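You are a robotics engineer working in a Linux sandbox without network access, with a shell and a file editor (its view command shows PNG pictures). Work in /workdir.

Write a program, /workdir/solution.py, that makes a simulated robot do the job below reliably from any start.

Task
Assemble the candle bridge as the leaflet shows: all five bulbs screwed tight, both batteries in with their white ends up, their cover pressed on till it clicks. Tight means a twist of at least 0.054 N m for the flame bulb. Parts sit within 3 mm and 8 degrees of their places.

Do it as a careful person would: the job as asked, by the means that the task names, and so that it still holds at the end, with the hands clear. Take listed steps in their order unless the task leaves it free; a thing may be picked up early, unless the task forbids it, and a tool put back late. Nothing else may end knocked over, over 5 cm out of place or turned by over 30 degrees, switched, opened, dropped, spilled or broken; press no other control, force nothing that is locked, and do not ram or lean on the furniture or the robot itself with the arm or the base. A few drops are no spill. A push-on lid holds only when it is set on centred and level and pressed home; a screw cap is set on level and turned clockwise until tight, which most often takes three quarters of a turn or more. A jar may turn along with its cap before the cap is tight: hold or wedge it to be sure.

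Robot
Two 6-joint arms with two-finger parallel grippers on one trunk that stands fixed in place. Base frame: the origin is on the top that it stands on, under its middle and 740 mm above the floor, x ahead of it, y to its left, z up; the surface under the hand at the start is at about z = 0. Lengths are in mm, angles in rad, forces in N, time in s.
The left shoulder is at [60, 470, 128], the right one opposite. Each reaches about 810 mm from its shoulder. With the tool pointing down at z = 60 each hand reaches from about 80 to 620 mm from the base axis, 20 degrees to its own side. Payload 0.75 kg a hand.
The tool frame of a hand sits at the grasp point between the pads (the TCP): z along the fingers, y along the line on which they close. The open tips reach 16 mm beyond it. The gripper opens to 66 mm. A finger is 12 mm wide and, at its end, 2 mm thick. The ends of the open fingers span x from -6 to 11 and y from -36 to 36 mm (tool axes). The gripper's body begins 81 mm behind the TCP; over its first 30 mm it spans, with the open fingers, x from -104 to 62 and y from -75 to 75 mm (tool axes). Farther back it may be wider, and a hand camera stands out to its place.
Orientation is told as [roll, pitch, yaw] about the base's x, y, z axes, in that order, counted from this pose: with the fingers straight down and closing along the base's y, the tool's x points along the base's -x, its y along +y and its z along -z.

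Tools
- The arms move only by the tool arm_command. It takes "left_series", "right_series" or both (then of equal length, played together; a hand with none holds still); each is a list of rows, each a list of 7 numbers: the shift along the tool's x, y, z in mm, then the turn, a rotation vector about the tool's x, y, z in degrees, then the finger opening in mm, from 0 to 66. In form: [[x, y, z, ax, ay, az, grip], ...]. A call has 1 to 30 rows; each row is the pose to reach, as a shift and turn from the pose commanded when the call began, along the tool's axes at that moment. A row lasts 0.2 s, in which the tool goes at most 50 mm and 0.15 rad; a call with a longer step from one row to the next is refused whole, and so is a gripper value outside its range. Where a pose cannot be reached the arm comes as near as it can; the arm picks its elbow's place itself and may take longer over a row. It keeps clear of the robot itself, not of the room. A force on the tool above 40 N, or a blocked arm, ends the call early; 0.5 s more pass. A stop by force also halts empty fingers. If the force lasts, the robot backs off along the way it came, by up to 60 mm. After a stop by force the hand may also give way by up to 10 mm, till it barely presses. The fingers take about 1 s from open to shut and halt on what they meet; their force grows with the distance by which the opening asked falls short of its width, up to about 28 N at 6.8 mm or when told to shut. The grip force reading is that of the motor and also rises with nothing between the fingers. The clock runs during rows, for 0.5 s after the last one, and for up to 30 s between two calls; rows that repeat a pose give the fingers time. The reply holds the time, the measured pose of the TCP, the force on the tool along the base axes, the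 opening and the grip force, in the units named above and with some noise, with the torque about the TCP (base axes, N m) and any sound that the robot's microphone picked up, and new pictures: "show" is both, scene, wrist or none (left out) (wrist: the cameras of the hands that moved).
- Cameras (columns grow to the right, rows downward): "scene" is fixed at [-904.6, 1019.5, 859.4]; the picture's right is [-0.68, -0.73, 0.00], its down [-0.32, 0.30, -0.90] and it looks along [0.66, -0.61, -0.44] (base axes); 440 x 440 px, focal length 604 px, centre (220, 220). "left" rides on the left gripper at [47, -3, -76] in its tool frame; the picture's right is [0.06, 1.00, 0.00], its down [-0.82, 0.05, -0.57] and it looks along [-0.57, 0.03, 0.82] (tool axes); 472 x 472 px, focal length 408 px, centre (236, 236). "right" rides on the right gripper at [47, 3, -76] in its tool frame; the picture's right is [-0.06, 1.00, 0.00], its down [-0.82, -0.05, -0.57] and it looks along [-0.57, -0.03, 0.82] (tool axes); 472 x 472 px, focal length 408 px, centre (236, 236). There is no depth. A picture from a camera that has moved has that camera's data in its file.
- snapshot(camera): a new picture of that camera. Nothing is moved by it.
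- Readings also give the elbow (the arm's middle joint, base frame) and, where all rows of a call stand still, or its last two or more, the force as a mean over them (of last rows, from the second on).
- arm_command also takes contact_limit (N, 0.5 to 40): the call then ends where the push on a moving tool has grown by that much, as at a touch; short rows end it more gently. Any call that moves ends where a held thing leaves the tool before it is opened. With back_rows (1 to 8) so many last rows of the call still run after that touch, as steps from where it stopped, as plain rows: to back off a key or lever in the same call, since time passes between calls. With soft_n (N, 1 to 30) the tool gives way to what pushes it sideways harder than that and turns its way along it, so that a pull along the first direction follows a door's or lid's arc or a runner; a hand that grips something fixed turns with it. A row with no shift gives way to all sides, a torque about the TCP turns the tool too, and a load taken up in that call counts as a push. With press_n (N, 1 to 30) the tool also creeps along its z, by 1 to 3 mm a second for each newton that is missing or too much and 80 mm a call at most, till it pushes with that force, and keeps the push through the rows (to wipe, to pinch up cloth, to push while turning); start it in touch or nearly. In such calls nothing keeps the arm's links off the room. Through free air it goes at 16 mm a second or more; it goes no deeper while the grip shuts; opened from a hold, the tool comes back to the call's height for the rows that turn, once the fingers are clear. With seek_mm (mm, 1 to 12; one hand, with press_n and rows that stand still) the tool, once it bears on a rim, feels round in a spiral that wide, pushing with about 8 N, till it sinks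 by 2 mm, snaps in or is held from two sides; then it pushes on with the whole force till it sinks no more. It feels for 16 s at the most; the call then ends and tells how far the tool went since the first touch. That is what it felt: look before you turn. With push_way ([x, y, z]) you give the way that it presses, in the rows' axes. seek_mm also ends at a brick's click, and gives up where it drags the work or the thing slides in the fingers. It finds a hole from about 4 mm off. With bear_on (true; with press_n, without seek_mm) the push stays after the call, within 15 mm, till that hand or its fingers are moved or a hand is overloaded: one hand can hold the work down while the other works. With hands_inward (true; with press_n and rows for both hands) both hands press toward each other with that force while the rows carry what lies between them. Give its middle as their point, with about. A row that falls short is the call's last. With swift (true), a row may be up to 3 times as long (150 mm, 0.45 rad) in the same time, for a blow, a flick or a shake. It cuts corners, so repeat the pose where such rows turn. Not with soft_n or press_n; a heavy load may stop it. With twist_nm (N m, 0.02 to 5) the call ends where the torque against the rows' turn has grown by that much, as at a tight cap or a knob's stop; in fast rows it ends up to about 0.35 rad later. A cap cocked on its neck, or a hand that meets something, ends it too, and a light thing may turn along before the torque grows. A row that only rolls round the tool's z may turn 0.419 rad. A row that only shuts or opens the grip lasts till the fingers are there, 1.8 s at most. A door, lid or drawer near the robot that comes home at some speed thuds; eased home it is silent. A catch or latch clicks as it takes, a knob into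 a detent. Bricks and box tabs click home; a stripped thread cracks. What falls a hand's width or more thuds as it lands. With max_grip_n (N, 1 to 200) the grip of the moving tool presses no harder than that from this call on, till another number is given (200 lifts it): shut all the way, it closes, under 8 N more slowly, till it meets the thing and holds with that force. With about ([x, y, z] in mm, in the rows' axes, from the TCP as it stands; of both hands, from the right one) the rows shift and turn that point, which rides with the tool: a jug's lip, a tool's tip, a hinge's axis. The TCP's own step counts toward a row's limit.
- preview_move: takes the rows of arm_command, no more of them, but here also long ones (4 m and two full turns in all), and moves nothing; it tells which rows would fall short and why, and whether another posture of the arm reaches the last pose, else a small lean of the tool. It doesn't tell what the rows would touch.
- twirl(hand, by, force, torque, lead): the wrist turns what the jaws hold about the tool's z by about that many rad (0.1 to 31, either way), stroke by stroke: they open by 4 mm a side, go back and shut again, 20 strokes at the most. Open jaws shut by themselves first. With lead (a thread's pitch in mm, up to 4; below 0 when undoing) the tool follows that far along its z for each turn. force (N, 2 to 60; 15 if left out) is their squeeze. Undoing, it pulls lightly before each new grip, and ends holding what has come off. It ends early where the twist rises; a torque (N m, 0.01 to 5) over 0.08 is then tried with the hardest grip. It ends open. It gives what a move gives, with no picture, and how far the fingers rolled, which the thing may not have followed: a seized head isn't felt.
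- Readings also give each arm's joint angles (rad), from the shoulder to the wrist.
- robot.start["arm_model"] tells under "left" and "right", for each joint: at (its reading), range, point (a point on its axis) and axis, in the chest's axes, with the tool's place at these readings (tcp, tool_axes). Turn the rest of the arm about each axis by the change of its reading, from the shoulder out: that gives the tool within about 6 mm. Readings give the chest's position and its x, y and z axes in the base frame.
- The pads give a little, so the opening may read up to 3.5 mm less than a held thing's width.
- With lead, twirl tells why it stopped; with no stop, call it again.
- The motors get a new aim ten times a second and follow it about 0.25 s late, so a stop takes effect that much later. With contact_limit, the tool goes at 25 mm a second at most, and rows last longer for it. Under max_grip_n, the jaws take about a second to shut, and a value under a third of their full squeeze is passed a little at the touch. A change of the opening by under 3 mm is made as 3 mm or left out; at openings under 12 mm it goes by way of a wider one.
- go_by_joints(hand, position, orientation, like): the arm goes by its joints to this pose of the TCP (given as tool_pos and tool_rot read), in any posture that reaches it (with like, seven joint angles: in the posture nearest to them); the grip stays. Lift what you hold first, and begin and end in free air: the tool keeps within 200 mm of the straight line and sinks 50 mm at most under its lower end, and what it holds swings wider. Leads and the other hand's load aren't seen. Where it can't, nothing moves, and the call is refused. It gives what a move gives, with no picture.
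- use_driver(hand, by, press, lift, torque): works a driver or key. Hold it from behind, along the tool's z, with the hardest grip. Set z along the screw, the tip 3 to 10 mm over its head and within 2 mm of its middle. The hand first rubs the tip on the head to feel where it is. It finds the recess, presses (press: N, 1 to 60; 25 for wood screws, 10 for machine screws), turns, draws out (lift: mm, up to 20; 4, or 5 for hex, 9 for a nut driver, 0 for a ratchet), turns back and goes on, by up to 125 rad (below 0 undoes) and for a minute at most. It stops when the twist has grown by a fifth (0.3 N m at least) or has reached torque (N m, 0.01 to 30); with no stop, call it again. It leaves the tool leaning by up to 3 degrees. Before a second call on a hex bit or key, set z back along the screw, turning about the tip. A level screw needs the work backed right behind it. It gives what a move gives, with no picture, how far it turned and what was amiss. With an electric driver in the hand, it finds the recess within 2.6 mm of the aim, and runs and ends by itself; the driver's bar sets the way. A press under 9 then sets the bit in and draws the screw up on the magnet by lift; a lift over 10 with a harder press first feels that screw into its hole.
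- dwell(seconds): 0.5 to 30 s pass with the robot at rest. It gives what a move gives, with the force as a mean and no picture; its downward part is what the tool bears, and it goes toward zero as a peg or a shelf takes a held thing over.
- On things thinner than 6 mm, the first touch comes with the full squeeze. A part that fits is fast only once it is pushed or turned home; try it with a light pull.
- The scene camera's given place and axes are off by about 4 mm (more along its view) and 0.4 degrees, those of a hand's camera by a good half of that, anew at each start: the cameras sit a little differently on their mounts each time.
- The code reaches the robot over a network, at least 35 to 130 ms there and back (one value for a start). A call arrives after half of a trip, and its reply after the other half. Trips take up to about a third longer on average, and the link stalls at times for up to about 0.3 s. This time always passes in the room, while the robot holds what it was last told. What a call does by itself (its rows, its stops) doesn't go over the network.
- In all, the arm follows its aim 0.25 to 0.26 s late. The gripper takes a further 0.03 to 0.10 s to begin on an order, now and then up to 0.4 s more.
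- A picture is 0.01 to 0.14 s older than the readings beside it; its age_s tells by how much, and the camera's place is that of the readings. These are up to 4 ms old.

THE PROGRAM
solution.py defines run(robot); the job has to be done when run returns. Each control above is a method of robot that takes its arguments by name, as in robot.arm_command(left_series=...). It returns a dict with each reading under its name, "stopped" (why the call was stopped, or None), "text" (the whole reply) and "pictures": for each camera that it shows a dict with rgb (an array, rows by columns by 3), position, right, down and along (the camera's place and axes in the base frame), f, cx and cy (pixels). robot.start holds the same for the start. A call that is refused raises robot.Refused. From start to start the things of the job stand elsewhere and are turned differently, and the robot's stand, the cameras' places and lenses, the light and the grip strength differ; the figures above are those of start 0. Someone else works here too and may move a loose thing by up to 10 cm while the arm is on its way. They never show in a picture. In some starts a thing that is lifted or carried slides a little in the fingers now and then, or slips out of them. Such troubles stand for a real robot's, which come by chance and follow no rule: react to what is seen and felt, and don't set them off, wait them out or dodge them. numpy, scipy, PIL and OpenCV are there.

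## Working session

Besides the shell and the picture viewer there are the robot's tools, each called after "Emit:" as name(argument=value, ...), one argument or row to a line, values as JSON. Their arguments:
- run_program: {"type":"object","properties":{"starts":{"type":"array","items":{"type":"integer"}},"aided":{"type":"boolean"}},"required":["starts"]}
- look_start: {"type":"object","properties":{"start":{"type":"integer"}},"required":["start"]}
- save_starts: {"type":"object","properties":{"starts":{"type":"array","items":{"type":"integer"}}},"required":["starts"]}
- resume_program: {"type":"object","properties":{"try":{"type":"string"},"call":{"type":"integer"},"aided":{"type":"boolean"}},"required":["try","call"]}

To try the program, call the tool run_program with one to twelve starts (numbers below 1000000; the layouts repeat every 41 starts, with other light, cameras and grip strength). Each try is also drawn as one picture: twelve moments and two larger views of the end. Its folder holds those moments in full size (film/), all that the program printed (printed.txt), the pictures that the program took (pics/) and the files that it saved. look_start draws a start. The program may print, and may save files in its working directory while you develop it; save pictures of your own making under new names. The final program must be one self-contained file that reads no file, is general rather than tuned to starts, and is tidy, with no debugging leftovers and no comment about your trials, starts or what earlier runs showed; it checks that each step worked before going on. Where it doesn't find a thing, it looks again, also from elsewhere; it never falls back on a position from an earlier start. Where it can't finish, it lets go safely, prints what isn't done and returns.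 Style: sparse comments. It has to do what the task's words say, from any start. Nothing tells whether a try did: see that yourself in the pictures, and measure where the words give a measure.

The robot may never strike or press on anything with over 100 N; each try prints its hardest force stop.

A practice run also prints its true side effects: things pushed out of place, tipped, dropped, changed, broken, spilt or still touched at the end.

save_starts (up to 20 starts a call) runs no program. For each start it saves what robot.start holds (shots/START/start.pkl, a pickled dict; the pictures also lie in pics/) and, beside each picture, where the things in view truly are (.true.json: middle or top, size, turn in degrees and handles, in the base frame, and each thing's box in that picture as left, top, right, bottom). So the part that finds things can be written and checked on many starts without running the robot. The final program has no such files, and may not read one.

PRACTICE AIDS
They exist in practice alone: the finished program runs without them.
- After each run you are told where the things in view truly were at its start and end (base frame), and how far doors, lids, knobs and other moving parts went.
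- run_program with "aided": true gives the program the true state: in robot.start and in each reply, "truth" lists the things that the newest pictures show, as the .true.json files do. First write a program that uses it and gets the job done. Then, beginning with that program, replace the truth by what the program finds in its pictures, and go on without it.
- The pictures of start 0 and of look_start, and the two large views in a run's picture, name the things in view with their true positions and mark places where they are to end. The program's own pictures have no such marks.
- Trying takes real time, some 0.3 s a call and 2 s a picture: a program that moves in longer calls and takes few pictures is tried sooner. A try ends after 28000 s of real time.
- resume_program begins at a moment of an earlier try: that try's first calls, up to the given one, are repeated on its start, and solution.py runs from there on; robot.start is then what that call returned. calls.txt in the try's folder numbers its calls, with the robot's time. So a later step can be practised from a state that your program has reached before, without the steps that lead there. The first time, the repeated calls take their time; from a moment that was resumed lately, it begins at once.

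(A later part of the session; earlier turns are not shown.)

```bash
cd /workdir && cat src/e_world.py && cat src/rec.py && cat st.py
```

```text
# ------------------------------------------------------------------- world

@functools.cache
def part_points(part):
    return surface(part.solids, 2.5)


@functools.cache
def bridge_points():
    posts = [s for k in range(5) for s in post(k, STEP_TOP[k])[:2]]
    return np.vstack([surface(PLATE[:1] + STEPS, 4.), surface(HOLDER + posts, 3.)])


class Thing:
    """A part and where it was last seen."""

    def __init__(self, part, T, score=1.):
        self.part, self.pose, self.score = part, T, score
        self.rests = []

    @property
    def at(self):
        return self.pose[:3, 3]


class World:
    """What is known of the table."""

    def __init__(self):
        self.bridge = self.leaflet = None
        self.boards, self.things, self.seated = [], [], {}
        self.leads, self.failures, self.bridge_lost = [], [], False
        unknown = [(box((400, 420), (-300, 300), (0, 60)), 'white'), (box((520, 540), (-300, 300), (60, 265)), 'white')]
        self.fixed = np.vstack([surface(TRUNK + KEEP_OUT, 12.), surface([(np.vstack([P for P, _ in unknown]), 'white')], 15.)])

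    def furnish(self, boards, leaflet):
        self.boards, self.leaflet = boards, leaflet
        corners = np.array([(-1, -1, 1), (1, -1, 1), (1, 1, 1), (-1, 1, 1)]) * [BOARD_X, BOARD_Y, 3]
        rim = np.linspace(corners, np.roll(corners, 1, 0), 100).reshape(-1, 3)
        self.fixed = np.vstack([surface(TRUNK + KEEP_OUT, 12.), apply(leaflet, surface(LEAFLET, 9.))]
                               + [apply(T, np.vstack([surface(body, 3.), rim])) for T, body in boards])

    def body(self, eye):
        return bridge_body(eye, self.seated)

    def proud(self, slot):
        return self.seated[slot][2, 3] - slot.pose[2, 3]

    def lose(self, thing):
        if thing in self.things:
            self.things.remove(thing)
            self.leads.append((thing.part, thing.at))

    def missing(self, part):
        return max(sum(slot.part is part for slot in SLOTS) - sum(kind is part for kind, _ in self.placed()), 0)

    def floor(self, P, margin=0.):
        level = np.zeros(np.shape(P)[:-1])
        for T, _ in self.boards:
            level[(abs(apply(inv(T), P)[..., :2]) < [BOARD_X + margin, BOARD_Y + margin]).all(-1)] = BOARD_TOP
        return level

    def support(self, at):
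        """The height of the table, board or bridge at this place."""
        local = apply(inv(self.bridge), at)[:2]
        tops = [P[:, 2].max() for P, _ in PLATE[:1] + STEPS if (abs(local - P[:, :2].mean(0)) < np.ptp(P[:, :2], axis=0) / 2).all()]
        return max(tops, default=self.floor(np.array([at]))[0])

    def placed(self, without=None):
        """Kind and pose of all parts, loose or seated."""
        return ([(thing.part, thing.pose) for thing in self.things if thing is not without]
                + [(slot.part, self.bridge @ T) for slot, T in self.seated.items() if slot is not without])

    def obstacles(self, without=None, bridge=True):
        clouds = [self.fixed] + [apply(thing.pose, part_points(thing.part)) for thing in self.things if thing is not without]
        if bridge and self.bridge is not None:
            clouds += [apply(self.bridge @ T, part_points(slot.part)) for slot, T in self.seated.items() if slot is not without]
            clouds.append(apply(self.bridge, bridge_points()))
        return np.vstack(clouds)


class Gauge:
    """Measures how near the hand, with what it holds, comes to the obstacles and to the floor."""

    def __init__(self, world, cloud, opening, load=()):
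        solids = list(load) + ([] if opening is None else pair(FINGER, opening) + pair(KNUCKLE, opening) + PALM)
        self.world, self.cloud = world, self.prepared(cloud)
        self.corners = np.vstack(solids)
        self.centres = np.array([(P.min(0) + P.max(0)) / 2 for P in solids])
        self.radii = np.array([norm(P - centre).max() + 40 for P, centre in zip(solids, self.centres)])
        faces = [np.vstack([ConvexHull(P).equations, np.c_[np.eye(3), -P.max(0)], np.c_[-np.eye(3), P.min(0)]]) for P in solids]
        self.faces = [np.unique(E.round(4), axis=0) for E in faces]

    @staticmethod
    def prepared(cloud):
        return np.ascontiguousarray(np.c_[cloud, np.ones(len(cloud)), (cloud ** 2).sum(1)].T, np.float32)

    def gap(self, T, cloud=None):
        cloud = self.cloud if cloud is None else self.prepared(cloud)
        centres, back = apply(T, self.centres), inv(T)
        spheres = np.c_[-2 * centres, (centres ** 2).sum(1) - self.radii ** 2, np.ones(len(centres))]
        gap = 40.
        for faces, near in zip(self.faces, np.float32(spheres) @ cloud < 0):
            near = np.flatnonzero(near)
            if len(near):
                gap = min(gap, (np.float32(faces @ back) @ cloud[:4].take(near, 1)).max(0).min())
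        return gap

    def height(self, T):
        P = apply(T, self.corners)
        return (P[:, 2] - self.world.floor(P, 4)).min()

    def room(self, T):
        return min(self.gap(T), self.height(T))


def plan_hop(arm, start, goal, gauge):
    """The freest way up, across and down between two joint points, and how much room it has to spare."""
    ends = [arm.tool_at(start), arm.tool_at(goal)]
    rooms = [gauge.room(T) for T in ends]

    def lifted(q, level, pull):
        T = arm.tool_at(q)
        inward = unit((arm.chain.shoulder - T[:3, 3]) * [1, 1, 0])
        return arm.joints_for(shifted(T, UP * max(level - T[2, 3], 0) + pull * inward), q)

    def worst(points):
        least = np.inf
            for s in np.linspace(0, 1, int(abs(b - a).max() / .04) + 2)[1:]:
                T = arm.tool_at(a + (b - a) * s)
                need = min([22.] + [room - 1 + .25 * norm(T[:3, 3] - end[:3, 3]) for room, end in zip(rooms, ends)])
                least = min(least, gauge.room(T) - need)
                if least < best[0]:
                    return least
        return least

    best = (-np.inf, [])
    low = min(T[2, 3] for T in ends)
    for rise, pull in sorted(itertools.product((0, 40, 80, 120, 170, 220), (0, 50, 120, -70)), key=lambda w: w[0] + 1.5 * abs(w[1])):
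        tops = [lifted(q, low + rise, pull) for q in (start, goal)]
        if all(q is not None for q in tops):
            steps = [lifted(q, min(low + rise, T[2, 3] + 30), 0) for q, T in zip((start, goal), ends)]
            points = [q for q in (start, steps[0], tops[0], tops[1], steps[1], goal) if q is not None]
            slack = worst(points)
            if slack > best[0]:
                best = (slack, points)
            if slack >= 0:
                break
    return best


def plan_route(arm, goal, gauge):
    """Joint points from where the arm is to the goal, if need be by way of a place high in the open."""
    start = np.clip(arm.q, LIMITS[:, 0] + .01, LIMITS[:, 1] - .01)
    slack, points = plan_hop(arm, start, goal, gauge)
    for (x, y), roll in itertools.product(((270, 90), (250, 200), (290, 370)), (goal[5], start[5])):
        if slack < -3:
            hub = np.r_[arm.joints_for(pose((x, -arm.chain.sign * y, 240), hand_turn(-arm.chain.sign)))[:5], roll]
            hops = plan_hop(arm, start, hub, gauge), plan_hop(arm, hub, goal, gauge)
            if min(hops[0][0], hops[1][0], gauge.room(arm.tool_at(hub)) - 22) > slack:
                slack, points = min(hops[0][0], hops[1][0]), hops[0][1] + hops[1][1]
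    if slack < -12:
        raise Trouble('no free way for the arm')
    return [a + (b - a) * s for a, b in zip(points, points[1:]) for s in np.arange(1, 7) / 6]


def plan_view(arm, gauge, target, distance, yaw=0., tilt=0., roll=0., margin=20.):
    """Joints for the free view of the target that is nearest to the one wished for; yaw counts from the arm's own way."""
    radial = heading(np.asarray(target) - arm.chain.shoulder)
    changes = itertools.product((0, .3, -.3, .6, -.6, 1, -1, 1.5, -1.5, 2.2, -2.2), (0, -.15, .15, -.3, .3, -.5, .5, -.8), (0, 25, -25, 55, -55, 95, -95, 150))
    for turn, lean, back in sorted(changes, key=lambda c: abs(c[0]) + 2.5 * abs(c[1]) + abs(c[2]) / 70):
        R = hand_turn(radial + yaw + turn, tilt + lean, roll)
        T = pose(target - R @ (arm.mount[:3, 2] * (distance + back) + arm.mount[:3, 3]), R)
        q = arm.joints_for(T)
        if q is not None and q[2] > .62 and distance + back > 125 and -.6 < tilt + lean < .9 and gauge.room(T) >= margin:
            return q
    raise Trouble('no free view')




import pickle as _pickle, time as _time, traceback as _tb
class Recorder:
    def __init__(s, robot):
        s._r = robot; s.start = robot.start; s.Refused = robot.Refused; s.log = [('start', {}, robot.start)]; s.states = {}; s.first = 0
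    def __getattr__(s, name):
        def call(**kw):
            try: o = getattr(s._r, name)(**kw)
            except s.Refused as e:
                s.log.append((name, kw, str(e))); raise
            s.log.append((name, kw, o)); return o
        return call
    def save(s):
        _pickle.dump(s.log, open('log.pkl', 'wb')); _pickle.dump(s.states, open('states.pkl', 'wb'))
np.set_printoptions(precision=2, suppress=True, linewidth=170)
def log(*a):
    with open('dbg.txt', 'a') as f:
        print(*[round(float(x), 2) if isinstance(x, (float, np.floating)) else x for x in a], file=f)
def session(robot, fn):
    robot = Recorder(robot); t = _time.time()
    try: fn(robot)
    except Exception: log(_tb.format_exc()); print(_tb.format_exc().splitlines()[-1])
    finally: robot.save(); log('real', _time.time() - t, 'cpu', _time.process_time())
def checkpoint(s, robot):
    w = s.world; n = len(robot.log) - 1 + robot.first
    st = dict(arms=[(a.errors, a.command, a.opening, a.held and PARTS.index(a.held.part), a.hold) for a in s.arms], bridge=w.bridge, boards=w.boards, leaflet=w.leaflet,
              things=[(PARTS.index(t.part), t.pose) for t in w.things], seated={SLOTS.index(k): T for k, T in w.seated.items()}, call=n, casts=[a.cast.copy() for a in s.arms])
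    robot.states[n] = st; log('CHECKPOINT', n)
def restore(s, robot):
    import base64
    st = _pickle.loads(base64.b64decode(STATE)); w = s.world; robot.first = st['call']
    for a, (e, c, o, held, hold) in zip(s.arms, st['arms']):
        a.tune(e); a.calibrated = True; a.ways = np.ones(6); a.command, a.opening, a.hold = c, o, hold
        a.held = None if held is None else Thing(PARTS[held], pose())
    for a, c in zip(s.arms, st.get('casts', ())): a.cast = c
    w.bridge = st['bridge']; w.furnish(st['boards'], st['leaflet'])
    w.things = [Thing(PARTS[k], T) for k, T in st['things']]; w.seated = {SLOTS[k]: T for k, T in st['seated'].items()}
_peeks = []
def peek(cond, name, p, solids, hidden=None):
    if not cond or len(_peeks) > 60: return
    im = p.rgb[:, :, ::-1].astype(np.uint8).copy()
    X, u, n, own, other = p.contour(solids, p.hidden if hidden is None else hidden, 3)
    if len(u):
        sh, cl = p.edges(u, n, own, other, 2.5)
        for a, e, c in zip(u, sh, cl): cv2.circle(im, tuple(np.int32(a * 16)), 10, (0, 255, 0) if abs(e) < .8 and c > .15 else (255, 0, 255), -1, 16, 4)
    _peeks.append(name); f = 'peek_%02d_%s.png' % (len(_peeks), name); cv2.imwrite(f, im); log('      peek', f)
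"""Offline: a Builder as it was at a checkpoint of a run."""
from ld import *
import core, time
from core import *
core.log=lambda *a: None
core.peek=lambda *a,**k: None
class R:
    def __init__(s,o): s.start=o
def states(d): return pickle.load(open(d+'/states.pkl','rb'))
def builder(d,call=None,L=None):
    S=states(d); st=S[min(S) if call is None else call]; L=L or load(d)
    s=Builder(R(L[0][2])); w=s.world
    for a,(e,c,o,held,hold) in zip(s.arms,st['arms']):
        a.read(L[st['call']][2]); a.tune(e); a.calibrated=True; a.command,a.opening=c,o
    w.bridge=st['bridge']; w.furnish(st['boards'],st['leaflet'])
    w.things=[Thing(PARTS[k],T) for k,T in st['things']]; w.seated={SLOTS[k]:T for k,T in st['seated'].items()}
    s.L=L
    if 'casts' in st:
        for a,c in zip(s.arms,st['casts']): a.cast=c
    else:
        for a in s.arms:
            a.calibrated=False; n=0
            for i in range(1,min(S)+1):
                if n<7 and isinstance(L[i][2],dict) and a.side in L[i][2].get('pictures',{}): pic(s,i,a.side); n+=1
            a.calibrated=True; a.read(L[st['call']][2])
    return s
def pic(s,i,side=None):
    o=s.L[i][2]
    for a in s.arms:
        if a.side in o.get('pictures',{}) and side in (None,a.side):
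            a.read(o); return Picture(a,o['pictures'][a.side])
```

```bash
cd /workdir && cat src/f_survey.py && cat src/e_zplan.py
```

```text
# ------------------------------------------------------------------ survey

SWEEP = (130, 170), (300, 170), (480, 200), (520, 400), (350, 340), (330, 480), (190, 370)


class Surveyor:
    """Moves the hands about in free air and finds out where things are."""

    def __init__(self, robot):
        self.robot, self.world = robot, World()
        self.arms = [Arm(robot, side) for side in ('left', 'right')]
        self.recent, self.done, self.trouble = [], [], None
        self.searches = self.hauls = 0
        self.worker = self.arms[1]

    def gauge(self, arm, opening=None, without=None):
        load = [] if arm.held is None else [apply(arm.hold, arm.held.part.points)]
        return Gauge(self.world, self.world.obstacles(without), arm.width if opening is None else opening, load)

    def travel(self, arm, q, **options):
        if q is None:
            raise Trouble('out of reach')
        arm.follow(arm.paced(plan_route(arm, q, self.gauge(arm))), **options)

    def park(self, arm):
        q = arm.joints_for(pose((270, -arm.chain.sign * 370, 230), hand_turn(0)))
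        if abs(q - arm.q).max() > .1:
            self.travel(arm, q)

    def take_turn(self, arm):
        for other in self.arms:
            if other is not arm:
                self.park(other)

    def look(self, arm, target, distance, *way, **options):
        self.take_turn(arm)
        self.travel(arm, plan_view(arm, self.gauge(arm), np.array(target, float), distance, *way, **options), rest=1, show='wrist')
        return arm.picture()

    def sight_bridge(self, picture):
        """The bridge's pose in the camera's frame, or None."""
        guesses = match_bridge(picture, self.world.body, None, np.arange(24) * 15 * DEG)[:5]
        if self.world.bridge is not None:
            guesses = match_bridge(picture, self.world.body, self.world.bridge, (0, -.1, .1))[:1] + guesses
        for guess in guesses:
            fit = Fit(self.world.body, guess, [view_of(picture)], [40, 40, 20, .1, .1, .3], (20, 16, 12, 9, 6, 4, 2.5, 2.5), step=4)
            if fit.score > .68 and fit.count > 150:
                return inv(picture.camera) @ fit.pose
        return None

    def search_bridge(self, arm):
        for x, y in ((280, -15), (340, 70), (340, -100), (200, 70), (200, -100), (420, 0)):
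            picture = self.look(arm, (x, y, 30), 380, 0, .1, margin=40)
            seen = self.sight_bridge(picture)
            if seen is not None:
                return picture, seen
        raise Trouble('the bridge was not found')

    def calibrate(self):
        """Look at the bridge from many sides with each hand. Gives the pictures."""
        for _ in range(3):
            sightings, fingers = [], {}
            for arm in self.arms:
                sightings.append(self.search_bridge(arm))
                fingers[arm] = fit_fingers([sightings[-1][0]])
                self.world.bridge = calibrate(sightings, fingers)[0]
                for way in ((300, -1.6, .3, .15), (260, -.9, -.35, -.1), (320, -.3, .55, .1), (250, .3, .1, -.2),
                            (300, .9, -.35, .15), (280, 1.6, .4, -.1)):
                    picture = self.look(arm, apply(self.world.bridge, (0, 0, 50)), *way, margin=30)
                    seen = self.sight_bridge(picture)
                    if seen is not None:
                        sightings.append((picture, seen))
                        self.world.bridge = calibrate(sightings, fingers)[0]
                fingers[arm] = fit_fingers([picture for picture, _ in sightings if picture.arm is arm])
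                arm.calibrated = True
            self.world.bridge, worst = calibrate(sightings, fingers)
            log('calibration', len(sightings), worst, [f.score for f in fingers.values()], self.world.bridge[:2, 3])
            if worst < 8 and len(sightings) >= 11:
                return [picture for picture, _ in sightings]
        raise Trouble('the views of the bridge do not agree')

    def sweep(self, arm, yaw=0.):
        """Pictures of all of this arm's side of the table."""
        return [self.look(arm, (x, -arm.chain.sign * y, 10), 310, yaw, .15, margin=35) for x, y in SWEEP]

    def find_furniture(self, pictures):
        def refine(solids, T):
            return Fit(lambda eye: solids, T, [view_of(p) for p in pictures if norm(p.camera[:3, 3] - T[:3, 3]) < 500],
                       [5, 5, .01, 1e-4, 1e-4, .03], (16, 12, 9, 6, 4, 3), step=6).pose

        boards = []
        for sign, extras in ((1, PEGS), (-1, RACKS)):
            T = find_on_ground(pictures, ('wood', 'rack'), (-BOARD_X, BOARD_X), (-BOARD_Y, BOARD_Y), lambda P: P[..., 1] * sign > 0)
            boards.append((refine([SLAB] + extras, T), extras))
        T = find_on_ground(pictures, ('white', 'red', 'dark'), (0, 90), (-210, 210), lambda P: (abs(P[..., 0] - 490) < 130) & (abs(P[..., 1]) < 200))
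        self.world.furnish(boards, refine(LEAFLET, T))




# --------------------------------------------------------- choosing grasps

# Where along its axis a part is held, and how far the fingertips reach past that point.
HOLDS = {BATTERY: ((18, 6), (17, 4), (15, 2.3)), COVER: ((4, 9), (2, 5)), COLLAR: ((0, 4.2), (0, 2.5)),
         SLEEVE: ((12, 11), (10, 5.5), (6, 3)), BULB: ((-2, 9), (-2, 4), (-1, 2.3))}
SQUEEZE = {BATTERY: 20, COVER: 28, COLLAR: 20, SLEEVE: 14, BULB: 20}
LEANS = np.array([0, 10, 20, 30, 38, 45, 52, 62, 75, 90, 105, 120, 135]) * DEG
SPINS = np.arange(24) * 15 * DEG
STANDOFF, BULB_OPENING, DETOUR = 55., 32., 100.


class Grasp:
    """A way to hold a part, but for the spin about the part's axis. A skewed one only serves to move a lying part."""

    def __init__(self, part, lean, hold, lengthwise=False, skew=0.):
        self.lean = lean
        height, depth = HOLDS[part][hold]
        self.width = 2 * (part.reach if lengthwise else part.radius * abs(np.cos(skew)) + part.half * abs(np.sin(skew)))
        self.narrowest = 11 if skew else self.width
        self.spins = SPINS if part.round else np.array([0, PI]) + lengthwise * PI / 2
        R = hand_turn(0, lean) @ rz(skew)
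        self.pose = pose(UP * height * (abs(lean) < 1.3) - R @ [0 if part is BULB and not lean else PAD_X, 0, TIP - depth], R)
        end_on = 5 * DEG < lean < 50 * DEG
        self.cost = 3 * abs(lean) + .6 * hold + .5 * lengthwise + 6 * (skew != 0) + (4 + 2.5 * end_on) * (part is BULB and lean != 0)

    def fits(self, width, slack):
        """Whether fingers that have closed to this width may hold the part."""
        return self.narrowest - slack < width + 1.2 < self.width + slack

    def at(self, spin):
        return pose(R=rz(spin)) @ self.pose

    def opening(self, slack):
        return min(self.width + slack, 66)


@functools.cache
def grasps(part):
    found = [Grasp(part, lean, hold, lengthwise) for lean in np.r_[LEANS, -LEANS[1:]]
             for hold in range(len(HOLDS[part])) for lengthwise in {False, not part.round}]
    if part.half > 2 * part.radius:
        found += [Grasp(part, lean * DEG, 1, skew=skew * DEG) for lean in (90, 70, 110) for skew in (45, 90, 135, -45, -90, -135)]
    return sorted(found, key=lambda grasp: grasp.cost)


def backed(T, distance):
    return shifted(T, -distance * T[:3, 2])


def strain(arm, T):
    """How awkward a pose is for the arm."""
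    q = arm.joints_for(T)
    if q is None:
        return np.inf
    margin = np.minimum(q - LIMITS[:, 0], LIMITS[:, 1] - q)
    if margin.min() < .05:
        return np.inf
    return 12 * (np.maximum([.2, .2, .75, .3, .3, .4] - margin, 0) ** 2).sum() + .15 * abs(q[5]) + .3 * abs(q[3])


class Site:
    """A place where a part is taken up or put down. Rates the hand's poses there."""

    def __init__(self, world, arm, T, without=None, rise=None):
        self.world, self.arm, self.pose, self.rise = world, arm, T, rise
        cloud = world.obstacles(without)
        self.cloud = cloud[norm(cloud - T[:3, 3]) < 340]
        self.gauges, self.rated = {}, {}

    def gauge(self, opening):
        if opening not in self.gauges:
            self.gauges[opening] = Gauge(self.world, self.cloud, opening)
        return self.gauges[opening]

    def risk(self, T, opening):
        """The cost of a pose that is near the arm's foot, or like one that has failed."""
        berth = 25
        if norm((T[:3, 3] - self.arm.chain.shoulder)[:2]) < 240:
            berth = min(self.arm.berth(backed(T, distance), width) for distance, width in ((0, opening), (26, opening), (STANDOFF, 66)))
        likeness = [1 - norm(((T - P) * [1.2, 1.2, 1.2, .015]).ravel()) for P in self.world.failures]
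        return (np.inf if berth < -14 else max(25 - berth, 0) ** 2 / 40) + 3 * sum(max(like, 0) for like in likeness)

    def rate(self, T, opening, limit, least=1.2):
        if T[2, 2] > -.53 or abs(T[2, 1]) > .55:
            return np.inf
        if self.rise is None:
            way = [backed(T, 20), backed(T, STANDOFF), raised(T, 25)]
        else:
            way = [raised(T, self.rise / 2), raised(T, self.rise)]
        gauge, cost, gap, extra = self.gauge(opening), 0, 40, self.risk(T, opening)
        for P in [T] + way:
            cost = max(cost, extra + strain(self.arm, P))
            if cost + 9 / gap >= limit or (P is T and gauge.height(T) < 2 * least - 1.2):
                return np.inf
            gap = min(gap, gauge.gap(P))
            if gap <= least:
                return np.inf
        return cost + 9 / gap

    def best(self, grasp):
        """Cost, spin and finger opening of the best use of this grasp here."""
        if grasp not in self.rated:
            best = (np.inf, None, None)
            for slack, extra in ((14, 0), (7, 1.)) if self.rise is None else ((6, 0),):
                for spin in grasp.spins:
                    cost = extra + self.rate(self.pose @ grasp.at(spin), grasp.opening(slack), best[0] - extra)
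                    if cost < best[0]:
                        best = (cost, spin, grasp.opening(slack))
            self.rated[grasp] = best
        return self.rated[grasp]


class Seat(Site):
    """A slot of the bridge; there the hand's camera should also have the bridge in view."""

    def __init__(self, world, arm, slot):
        super().__init__(world, arm, world.bridge @ slot.pose, None, slot.entry + 10)
        self.marks = apply(world.bridge, bridge_points()[::40])

    def rate(self, T, opening, limit, least=1.2):
        X = apply(inv(raised(T, self.rise) @ self.arm.mount), self.marks)
        blindness = 5 * max(1 - (abs(X[:, :2]).max(1) < .55 * X[:, 2]).mean() / .1, 0)
        return blindness + super().rate(T, opening, limit - blindness, least)


def framings(part, T):
    """The equivalent poses of a part from which its grasps are reckoned."""
    R = T[:3, :3]
    if part.round and abs(R[2, 2]) < .95:
        x = unit(UP - R[2, 2] * R[:, 2])
        R = np.c_[x, np.cross(R[:, 2], x), R[:, 2]]
    turns = [R, R @ ry(PI)] if part.reversible else [R]
    return [pose(T[:3, 3], R) for R in turns if R[2, 2] > -.5 or not part.reversible]


class Plan:
    """One arm's way to take a part from where it is to a target site."""

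    def __init__(self, cost=np.inf, thing=None, start=None, grasp=None, spin=None, opening=None, target=None):
        self.cost, self.thing, self.start, self.grasp = cost, thing, start, grasp
        self.spin, self.opening, self.target = spin, opening, target


def sources(world, thing, arms, T):
    return [Site(world, arm, framed, thing) for arm in arms for framed in framings(thing.part, T)]


def plan_transfer(thing, origins, targets, limit=np.inf):
    """The cheapest plan from one of these sites to one of those, or None."""
    best = Plan(limit)
    for source, target in itertools.product(origins, targets):
        for grasp in grasps(thing.part) if source.arm is target.arm else ():
            if grasp.cost < best.cost and grasp.cost + source.best(grasp)[0] < best.cost:
                rating, spin, opening = source.best(grasp)
                cost = grasp.cost + rating + target.best(grasp)[0]
                if cost < best.cost:
                    best = Plan(cost, thing, source.pose, grasp, spin, opening, target)
    return best if best.target else None


def free_spots(world, thing, arm):
    """Level places with room round them, the handiest for this arm first."""
    cloud = world.obstacles(thing)
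    spots = np.array(list(itertools.product(np.arange(90., 520, 15), np.arange(-500., 501, 15), [0])))
    spots = spots[world.floor(spots, 32) == world.floor(spots, -32)]
    room = np.minimum(cKDTree(cloud[cloud[:, 2] < 120, :2]).query(spots[:, :2])[0], 545 - abs(spots[:, 1]))
    reach = norm(spots[:, :2] - arm.chain.shoulder[:2])
    cost = abs(reach - 370) / 40 + 300 / np.maximum(room, 1) + 9 * (room < 42)
    chosen = []
    for k in np.argsort(cost):
        if room[k] > 34 and len(chosen) < 5 and all(norm(spots[k] - spot) > 90 for spot in chosen):
            chosen.append(spots[k])
    return chosen


def resting_sites(world, thing, arm, aslant=False):
    """Sites at which this arm could put the part down, spot by spot. Set down aslant, it is left to tip over."""
    part = thing.part
    for spot in free_spots(world, thing, arm):
        radial = heading(spot - arm.chain.shoulder)
        turns = [R for way in np.arange(4) * PI / 4 for R in postures(part, radial + way)
                 if R[2, 2] > -.5 and (R[2, 2] < .5 or (part is not BULB and not (part.round and way)))]
        turns = [rz(radial + way) @ ry(50 * DEG) for way in SPINS[::3]] if aslant else [R for R in turns if part is not COLLAR or R[2, 2] > .5]
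        yield [Site(world, arm, rest(world, part, spot, R), thing, 25) for R in turns]


def ease(part, sites):
    """The cost of the plainest grasp that is possible at one of these sites."""
    return next((grasp.cost for grasp in grasps(part) if any(site.best(grasp)[0] < np.inf for site in sites)), np.inf)


def plan_staging(world, thing, arms, targets, limit=np.inf):
    """A plan to put the part down so that it can be taken straight to a target, or at least be taken more easily."""
    best = None
    for arm in arms:
        origins = sources(world, thing, [arm], thing.pose)
        if ease(thing.part, origins) < np.inf:
            for sites in resting_sites(world, thing, arm):
                for site in sites:
                    first = plan_transfer(thing, origins, [site], 2 * limit)
                    if first:
                        onward = sources(world, thing, arms, site.pose)
                        cost = first.cost / 2 + 8 * sum(np.allclose(site.pose, T, atol=.3) for T in thing.rests)
                        second = plan_transfer(thing, onward, targets, limit - cost)
                        cost += second.cost if second else DETOUR + (8 * ease(thing.part, onward) if limit > DETOUR else 0)
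                        if cost < limit:
                            best, limit = first, cost
                if best and limit < DETOUR:
                    return best
    return best


def plan_strokes(world, arm, slot):
    """The tool's pose upright over a bulb at the start of a stroke, the stroke's length, and the arm's strain."""
    at = apply(world.bridge, slot.pose[:3, 3]) + UP * 6.5
    q = arm.joints_for(pose(at, hand_turn(heading(at - arm.chain.shoulder))))
    if q is None:
        return None, 0, np.inf
    gauge = Gauge(world, world.obstacles(slot), BULB_OPENING)
    poses = [arm.tool_at(np.r_[q[:5], arm.chain.sign * roll]) for roll in np.arange(-2.7, 2.71, .15)]
    runs = [list(run) for free, run in itertools.groupby(poses, lambda T: gauge.gap(T) > 1.5) if free]
    run = max(runs, key=len, default=[])
    if len(run) < 8:
        return None, 0, np.inf
    return run[0], .15 * (len(run) - 1), strain(arm, arm.tool_at(q))


# ------------------------------------------------------- moving the bridge

OVER_POSTS = 85.
BRIDGE_LOAD = [PLATE[0][0], np.vstack([P for P, _ in STEPS]), np.vstack([P for P, _ in HOLDER]),
               np.vstack([P for k in range(5) for P, _ in post(k, STEP_TOP[k])])]


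def awkwardness(bridge):
    """How hard it is for the hands to reach all places of a bridge that stands like this."""
    posts = apply(bridge, np.c_[POST_X, np.full(5, POST_Y), np.zeros(5)])
    far = [norm(posts[:, :2] - (60, side)).max() for side in (470, -470)]
    return max(far[0] - 560, 0) / 10 + max(far[1] - 530, 0) / 4 + max(160 - norm(posts).min(), 0) / 4


def stands(bridge):
    """Poses to which the bridge may be moved, the best first."""
    def cost(T):
        return awkwardness(T) + .6 * abs(wrap(heading(T[:, 0]) - heading(bridge[:, 0]))) + norm(T[:3, 3] - bridge[:3, 3]) / 200

    choices = itertools.product((255, 245, 268, 232, 282), (-40, -25, -55, -10, -70, 5, -85), (15, 5, 25, -5, 35), (0, PI))
    return sorted((pose((x, y, 0), rz(turn * DEG + flip)) @ pose((0, -POST_Y, 0)) for x, y, turn, flip in choices), key=cost)


def bridge_grips():
    for lean, step in ((0, 2), (.12, 2), (-.12, 2), (.24, 2), (-.24, 2)):
        for yaw in (0, PI):
            R = hand_turn(yaw, lean)
            yield pose((POST_X[step], POST_Y, STEP_TOP[step] - 5) - R @ [PAD_X, 0, 0], R)


def plan_haul(world, arms):
    """Arm, grip and way of the bridge to a good stand, as low over the table as the things round it allow."""
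    cloud, start = world.obstacles(bridge=False), world.bridge
    hull = Gauge(world, cloud[norm(cloud - (280, 0, 0)) < 420], None, BRIDGE_LOAD)
    hand = Gauge(world, cloud, 66)
    around = Gauge(world, world.obstacles(), 66)
    holds = [(strain(arm, raised(start @ G, OVER_POSTS)) + 12 * norm(G[:2, 2]), arm, G) for G in bridge_grips() for arm in arms
             if min(around.gap(raised(start @ G, z)) for z in (0, 40, 80)) > 1.2]
    holds = [(arm, G) for cost, arm, G in sorted(holds, key=lambda hold: hold[0]) if cost < np.inf]
    loose = [(thing.part, thing.pose) for thing in world.things]
    tight = min(hull.gap(raised(start, 5)), 7) - 1

    def way(goal, height, via):
        turn = wrap(heading(goal[:, 0]) - heading(start[:, 0]))
        middle = (start[:3, 3] + goal[:3, 3]) / 2 if via is None else np.r_[via, 0]
        keys = [np.r_[start[:2, 3], height, 0], np.r_[middle[:2], height, turn / 2 * (via is None)],
                np.r_[middle[:2], height, turn / (1 + (via is None))], np.r_[goal[:2, 3], height, turn]]
        keys = [np.r_[start[:3, 3], 0]] + keys
        points = [a + (b - a) * s for a, b in zip(keys, keys[1:])
                  for s in np.linspace(0, 1, int(max(norm((b - a)[:3]) / 12, abs(b - a)[3] / .07)) + 2)[1:] if abs(b - a).max() > 1e-6]
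        return [pose(p[:3], rz(p[3]) @ start[:3, :3]) for p in points]

    goals = [T for T in stands(start) if hull.gap(T) > 8 and not world.floor(apply(T, BRIDGE_LOAD[0]), 6).any()
             and all(hull.gap(T, apply(P, part.points)) > 30 for part, P in loose)][:12]
    for height in (6, 16, 32, 50, 72):
        for goal, via in itertools.product(goals, (None, (265, -30), (265, 30), (240, -20), (290, -20), (265, -70))):
            path = way(goal, height, via)
            if all(hull.gap(T) > tight and hull.height(T) > 2 for T in path if T[2, 3] >= height):
                for arm, G in holds:
                    joints = [arm.joints_for(T @ G) for T in path + [raised(goal, OVER_POSTS + 5)]]
                    if (all(q is not None for q in joints) and abs(np.diff(joints, axis=0)).max() < .6
                            and min(hand.gap(T @ G) for T in path) > 8):
                        return arm, G, path, goal
    raise Trouble('there is no way to move the bridge')
```

```bash
cd /workdir && cat src/c_vision.py && cat t61.py tsurv.py
```

```text
# ------------------------------------------------------------------ vision

#PALETTE
PALETTE = [
    ('table', 1.50, (-.14, .14, 5.02), (.035, .029, .333), (-.010, -.012, .032)),
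    ('wood', .32, (.21, -.32, 4.65), (.037, .042, .270), (-.026, .021, -.011)),
    ('wood', 1.18, (.19, -.29, 5.27), (.034, .037, .205), (-.013, -.034, .027)),
    ('rack', .47, (.33, -.38, 4.46), (.056, .057, .330), (-.066, -.077, .055)),
    ('rack', .53, (.27, -.30, 5.08), (.046, .055, .225), (-.039, -.084, .005)),
    ('red', .29, (.90, .12, 4.52), (.149, .071, .231), (.006, .041, -.061)),
    ('red', .39, (1.15, .07, 5.22), (.129, .035, .213), (.010, .017, .032)),
    ('red', .33, (.91, .08, 5.09), (.403, .038, .253), (.024, -.237, .038)),
    ('white', .46, (.01, -.00, 5.44), (.027, .027, .207), (-.006, -.016, -.004)),
    ('white', .42, (.08, -.10, 5.04), (.046, .044, .238), (-.046, -.047, .041)),
    ('white', .13, (.02, -.02, 4.97), (.040, .038, .260), (-.025, .049, .003)),
    ('green', .39, (-.39, -.27, 4.24), (.117, .081, .245), (.003, .015, -.004)),
    ('green', .61, (-.49, -.27, 4.76), (.144, .040, .225), (.073, .103, .058)),
    ('orange', .50, (.21, -.75, 4.82), (.177, .077, .304), (-.222, .307, .023)),
    ('blue', .45, (-.20, .40, 4.51), (.130, .055, .318), (-.083, -.090, .039)),
    ('blue', .34, (-.56, .58, 4.85), (.149, .035, .347), (-.040, -.106, -.110)),
    ('blue', .21, (.09, .10, 4.46), (.073, .078, .351), (-.115, .046, -.040)),
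    ('yellow', .88, (.20, -.52, 5.21), (.051, .044, .234), (-.033, -.101, .009)),
    ('yellow', .12, (.15, -.39, 4.98), (.063, .072, .305), (-.059, -.122, .014)),
    ('brass', 1.00, (.34, -.81, 4.83), (.134, .129, .234), (-.022, -.020, .022)),
    ('dark', .54, (.00, .06, 4.36), (.043, .037, .327), (-.033, -.140, .090)),
    ('dark', .46, (.26, .09, 3.87), (.270, .039, .274), (-.007, -.062, .017)),
    ('post', 1.00, (.12, -.09, 3.94), (.157, .042, .238), (.001, .022, .037)),
    ('metal', .50, (.07, -.08, 4.72), (.086, .050, .348), (-.104, -.097, -.003)),
    ('finger', 1.00, (.04, .02, 3.63), (.062, .050, .304), (-.033, .033, .008)),
]
#END
COLOURS = sorted({row[0] for row in PALETTE})


class Picture:
    """A picture from a hand's camera, with the likelihood of each colour at each pixel."""

    def __init__(self, arm, data):
        self.arm, self.q, self.width = arm, arm.q.copy(), arm.width
        self.rgb = np.asarray(data['rgb'], np.float32)
        self.size, self.f = len(self.rgb), float(data['f'])
        self.centre = np.array([data['cx'], data['cy']], float) - .5
        logs = np.log(cv2.GaussianBlur(self.rgb, (0, 0), .9) + 6)
        self.tone = np.dstack([logs[..., 0] - logs[..., 1], logs[..., 2] - logs[..., 1], logs.max(2)]) - arm.cast
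        tone = self.tone.reshape(-1, 3)
        odds = {name: 0 for name in COLOURS}
        for name, weight, mean, spread, skew in PALETTE:
            L = np.diag(spread) + np.array([[0, 0, 0], [skew[0], 0, 0], [skew[1], skew[2], 0]])
            d = (tone - np.float32(mean)) @ np.linalg.inv(L).T.astype(np.float32)
            odds[name] += (1 + np.einsum('ij,ij->i', d, d) / 8) ** -5.5 * np.float32(weight / np.prod(spread))
        best = np.max(list(odds.values()), axis=0)
        self.odds = {name: np.uint8(255 * v / best + .5).reshape(self.size, -1) for name, v in odds.items()}
        self.odds['face'] = self.odds['green']
        self.odds['black'] = np.maximum(self.odds['dark'], self.odds['finger'])
        hand = fingers_body(self.width) + [(P, 'finger') for P in pair(KNUCKLE, self.width)]
        self.hidden = self.mask(moved(inv(arm.mount), hand), 4 if arm.calibrated else 12)
        table = self.tone[(self.odds['table'] == 255) & ~self.hidden]
        if not arm.calibrated and len(table) > 8000:
            arm.cast[:2] += (np.median(table, 0) - PALETTE[0][2])[:2] / 2

    @property
    def camera(self):
        return self.arm.tool_at(self.q) @ self.arm.mount

    def like(self, name):
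        return self.odds[name] / np.float32(255)

    def project(self, X):
        return X[..., :2] / X[..., 2:] * self.f + self.centre

    def sees(self, P):
        """The pixels of these points, and which of them are in view."""
        X = apply(inv(self.camera), P)
        uv = self.project(np.concatenate([X[..., :2], np.maximum(X[..., 2:], 1)], -1))
        return uv, ((uv > 0) & (uv < self.size - 1)).all(-1) & ~pick(self.hidden, uv)

    def ground(self, uv, z):
        """Where the rays through these pixels meet the level z."""
        camera = self.camera
        uv = (np.asarray(uv, float) - self.centre) / self.f
        rays = np.concatenate([uv, np.ones_like(uv[..., :1])], -1) @ camera[:3, :3].T
        return camera[:3, 3] + rays * (z - camera[2, 3]) / np.minimum(rays[..., 2:], -.05)

    def paint(self, solids):
        """Label map and outlines of solids that are given in the camera's frame."""
        labels = np.zeros((self.size, self.size), np.uint8)
        outlines = []
        for k, (X, _) in enumerate(solids, 1):
            front = X[:, 2] > 12
            if not front.all():
                A, B = X[front][:, None], X[~front][None]
                X = np.vstack([X[front], (A + (B - A) * (A[..., 2:] - 12) / (A - B)[..., 2:]).reshape(-1, 3)])
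            uv = self.project(X)
            if len(uv) < 3 or (uv.max(0) < 0).any() or (uv.min(0) > self.size).any():
                continue
            hull = cv2.convexHull(uv.astype(np.float32), returnPoints=False).ravel()
            cv2.fillConvexPoly(labels, np.int32(np.round(uv[hull] * 16)), k, 8, 4)
            outlines.append((k, uv[hull], X[hull]))
        return labels, outlines

    def mask(self, solids, margin=0):
        return grown(self.paint(solids)[0] > 0, margin)

    def contour(self, solids, hidden, step):
        """Visible points of the solids' outlines: place in space, pixel, normal, own and neighbouring label."""
        labels, outlines = self.paint(solids)
        labels[hidden] = 255
        rows = [np.zeros((0, 9))]
        for k, uv, X in outlines:
            d, Y = np.roll(uv, -1, 0) - uv, np.roll(X, -1, 0)
            length = norm(d) + 1e-9
            ends = np.r_[0, np.cumsum(length)]
            at = np.arange(step / 2, ends[-1], step)
            e = np.searchsorted(ends, at) - 1
            s = (at - ends[e]) / length[e]
            u = uv[e] + d[e] * s[:, None]
            seen = ((u > 5) & (u < self.size - 6)).all(1)
            e, s, u = e[seen], s[seen], u[seen]
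            n = np.c_[d[e, 1], -d[e, 0]] / length[e, None]
            s = s / Y[e, 2] / (s / Y[e, 2] + (1 - s) / X[e, 2])
            inner, outer, beyond = (pick(labels, u + w * n) for w in (-1.5, 2, 4))
            seen = (inner == k) & (outer < k) & (beyond != 255)
            rows.append(np.c_[X[e] + (Y[e] - X[e]) * s[:, None], u, n, inner, outer][seen])
        rows = np.vstack(rows)
        names = np.array(['any'] + [colour for _, colour in solids])
        own, other = names[rows[:, 7].astype(int)], names[rows[:, 8].astype(int)]
        keep = own != other
        return rows[keep, :3], rows[keep, 3:5], rows[keep, 5:7], own[keep], other[keep]

    def edges(self, u, n, own, other, reach):
        """How far along each normal the fitting edge lies, and how clear it is."""
        ts = np.arange(-reach - 3, reach + 3.1, .5)
        grid = np.float32(u[:, None] + n[:, None] * ts[:, None])
        side = np.float32(n[:, None, ::-1] * [1.2, -1.2])
        line = sum(sample(self.rgb, grid + w * side) for w in (-1, 0, 1)) / 3
        slope = norm(line[:, 2:] - line[:, :-2])
        shading, slope = np.minimum(slope[:, :-10], slope[:, 10:]), slope[:, 5:-5]
        contrast = norm(line[:, 9:-3] - line[:, 3:-9]) / (norm(line[:, 6:-6]) + 60)
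        inside, outside = np.full((2,) + slope.shape, .7, np.float32)
        for name in set(own) & set(self.odds):
            like = sample(self.odds[name], grid[own == name]) / 255
            inside[own == name], outside[own == name] = like[:, 2:-10], 1 - .8 * like[:, 10:-2]
        for name in set(other) & set(self.odds):
            outside[other == name] = sample(self.odds[name], grid[other == name])[:, 10:-2] / 255
        ts = ts[6:-6]
        sharp = np.clip(1.5 - 2 * shading / (slope + 1e-3), 0, 1)
        clear = np.minimum(contrast / .15, 1) * sharp * (.25 + .75 * inside) * (.25 + .75 * outside)
        peak = np.zeros(slope.shape, bool)
        peak[:, 1:-1] = (slope[:, 1:-1] >= slope[:, 2:]) & (slope[:, 1:-1] > slope[:, :-2])
        k = np.clip((peak * clear * np.sqrt(slope) * np.exp(-.5 * (ts / reach) ** 2)).argmax(1), 1, len(ts) - 2)
        i = np.arange(len(k))
        before, top, after = slope[i, k - 1], slope[i, k], slope[i, k + 1]
        shift = ts[k] + np.clip(.25 * (before - after) / np.minimum(before - 2 * top + after, -1e-3), -.5, .5)
        return shift, clear[i, k] * peak[i, k]


def grown(area, margin):
    return cv2.dilate(np.uint8(area), np.ones((2 * margin + 1,) * 2, np.uint8)) > 0


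def pick(image, uv):
    ij = np.clip(np.round(uv).astype(int), 0, len(image) - 1)
    return image[ij[..., 1], ij[..., 0]]


def sample(image, grid):
    return cv2.remap(image, grid[..., 0], grid[..., 1], cv2.INTER_LINEAR, borderMode=cv2.BORDER_REPLICATE)


def seen_from(camera, body, T):
    """The solids of a body at pose T, in the camera's frame."""
    local = inv(camera) @ T
    return moved(local, body(inv(local)[:3, 3]))


class Fit:
    """The pose at which a body's outlines lie on the edges of some pictures.

    A view is (picture, camera pose, hidden pixels). Spread says how far the pose may be from the prior.
    """

    def __init__(self, body, T, views, spread, reaches=(12, 9, 6, 4, 2.5, 2.5), prior=None, step=3.):
        prior = T if prior is None else prior
        stiffness = np.diag(1 / np.square(spread))
        for reach in reaches:
            marks = []
            for picture, camera, hidden in views:
                X, u, n, own, other = picture.contour(seen_from(camera, body, T), hidden, step)
                if len(u):
                    shift, clear = picture.edges(u, n, own, other, reach)
                    marks.append((picture, camera, apply(inv(T) @ camera, X), u + n * shift[:, None], n, clear))
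            self.pose, self.count, self.score, self.information = T, 0, 0., np.zeros((6, 6))
            if not marks:
                return
            clear = np.concatenate([mark[-1] for mark in marks])
            for _ in range(4):
                r, J = (np.concatenate(v) for v in zip(*[self.errors(T, *mark[:-1]) for mark in marks]))
                weight = clear / (1 + (r / (reach / 4)) ** 2) / max(reach / 4, 1) ** 2
                information = J.T @ (J * weight[:, None])
                d = -np.linalg.solve(information + stiffness, J.T @ (weight * r) + stiffness @ difference(T, prior))
                T = pose(T[:3, 3] + d[:3], rot(d[3:]) @ T[:3, :3])
        self.pose, self.count, self.information = T, len(r), information
        self.score = np.mean(np.minimum(clear / .3, 1) * np.exp(-.5 * (r / .9) ** 2))

    @staticmethod
    def errors(T, picture, camera, P, u, n):
        arms = P @ T[:3, :3].T
        X = apply(inv(camera), arms + T[:3, 3])
        g = np.c_[n, -(n * X[:, :2]).sum(1) / X[:, 2]] * picture.f / X[:, 2:] @ camera[:3, :3].T
        return ((picture.project(X) - u) * n).sum(1), np.c_[g, np.cross(arms, g)]


def best_fit(body, T, views, spread, starts, reaches=(9, 6, 4, 3, 3), enough=.8):
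    """The best of the fits that begin at these poses; of equally good ones, the nearest to T."""
    best, merit = None, -np.inf
    for start in starts:
        fit = Fit(body, start, views, spread, reaches, T)
        value = fit.score - min(.06 * norm(difference(fit.pose, T) / spread), .15)
        if value > merit:
            best, merit = fit, value
        if merit > enough:
            break
    return best


def view_of(picture):
    return picture, picture.camera, picture.hidden


def match_bridge(picture, body, T, turns):
    """Coarse poses of the bridge, best first: for each turn its red outline is slid onto the red pixels."""
    camera, free = picture.camera, ~picture.hidden
    red = (picture.like('red') > .5) & free
    count, blobs, stats, _ = cv2.connectedComponentsWithStats(cv2.morphologyEx(np.uint8(red), cv2.MORPH_CLOSE, np.ones((5, 5))))
    if count < 2 or stats[1:, 4].max() < 4000:
        return []
    red &= np.isin(blobs, 1 + np.flatnonzero(stats[1:, 4] > stats[1:, 4].max() / 4))
    middle = lambda area: picture.ground(np.argwhere(area[::3, ::3])[:, ::-1] * 3, 25).mean(0)
    goal, found = middle(red), []
    for turn in turns:
        guess = pose(goal * [1, 1, 0], rz(turn)) if T is None else pose(T[:3, 3], rz(turn) @ T[:3, :3])
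        for _ in range(4):
            solids = seen_from(camera, body, guess)
            labels = picture.paint(solids)[0]
            names = np.array(['any'] + [colour for _, colour in solids])
            area = (names == 'red')[labels] & free
            if area.sum() < 500:
                break
            guess = shifted(guess, 1.2 * (goal - middle(area)))
        else:
            marks = sum(picture.like(name)[(names == name)[labels] & free].sum() for name in ('white', 'dark', 'brass'))
            found.append((((area & red).sum() + marks) / (area | red).sum(), guess))
    return [guess for _, guess in sorted(found, key=lambda item: -item[0])]


CELL = 5.
GROUND = np.dstack(np.meshgrid(np.arange(-100, 850, CELL), np.arange(-700, 700, CELL), [4.], indexing='ij'))


def ground_votes(pictures, colours):
    """For each cell of the ground, whether it has one of these colours (above 0) or not."""
    total, count = np.zeros((2,) + GROUND.shape[:2], np.float32)
    for picture in pictures:
        uv, seen = picture.sees(GROUND)
        total += seen * (pick(np.max([picture.like(name) for name in colours], 0), uv) - .5)
        count += seen
    return total / (count + .3)


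def find_table(pictures):
    """The least and the greatest x and y of the table top; its near edge lies out of sight."""
    cells = GROUND[~grown(ground_votes(pictures, ('table',)) < .1, 2)][:, :2]
    low, high = np.percentile(cells, (.2, 99.8), axis=0)
    return np.array([(high[0] - TABLE_DEPTH + 30, low[1]), high])


def find_on_ground(pictures, colours, xs, ys, centres):
    """The pose of the rectangle xs by ys that best covers these colours on the table, among the allowed centres."""
    votes = ground_votes(pictures, colours)
    x, y = np.meshgrid(*[np.arange(-260, 261, CELL)] * 2, indexing='ij')
    best = (-np.inf, None)
    for yaw in np.arange(-30, 31, 1.5) * DEG:
        u, v = x * np.cos(yaw) + y * np.sin(yaw), y * np.cos(yaw) - x * np.sin(yaw)
        out = np.maximum(np.maximum(xs[0] - u, u - xs[1]), np.maximum(ys[0] - v, v - ys[1]))
        kernel = np.float32(out < 0) - np.float32((out >= 0) & (out < 25) & (u < xs[1]))
        score = np.where(centres(GROUND), cv2.filter2D(votes, -1, kernel, borderType=cv2.BORDER_CONSTANT), -np.inf)
        if score.max() > best[0]:
            best = (score.max(), pose(GROUND.reshape(-1, 3)[score.argmax()] * [1, 1, 0], rz(yaw)))
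    return best[1]


from st import *
import sys
for d in sys.argv[1:]:
    S=states(d); L=load(d); s=builder(d,min(S),L); w=s.world
    P=[pic(s,i) for i in range(1,min(S)+1) if L[i][2].get('pictures')]
    t=find_table(P); c=(w.boards[0][0][:2,3]+w.boards[1][0][:2,3])/2
    print(d[5:],t.ravel().round(),'width',round(t[1,1]-t[0,1]),'far-leaflet',round(t[1,0]-w.leaflet[0,3]),'far-boards',round(t[1,0]-c[0]),'mid',round(t[:,1].mean()-c[1]),flush=True)
"""Offline discovery check on the survey pictures of runs."""
from st import *
import sys
KN={'battery':'battery','cover':'battery cover','collar':'candle collar','sleeve':'candle sleeve','bulb':'flame bulb'}
for d in sys.argv[1:]:
    L=load(d); S=states(d); s=builder(d,L=L); n=min(S); w=s.world; old=len(w.things); w.things=[]
    P=[pic(s,i) for i in range(1,n+1) if L[i][2].get('pictures')]; t=time.time(); discover(w,P)
    tr={}
    for i in range(n+1):
        for x in L[i][2].get('truth',[]): tr[x['name'],tuple(x['centre'])]=x
    out=[]
    for th in w.things:
        e=min([norm(np.array(c)-th.at) for (k,c) in tr if k==KN[th.part.name]],default=-1)
        if (e>8 and th.part is not COVER and th.score<.75) or th.score<.66: out.append('%s e%.0f s%.2f'%(th.part.name,e,th.score))
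    print(d[5:],old,len(w.things),[p.name for p in PARTS if w.missing(p)],out,'%.0fs'%(time.time()-t),flush=True)
```

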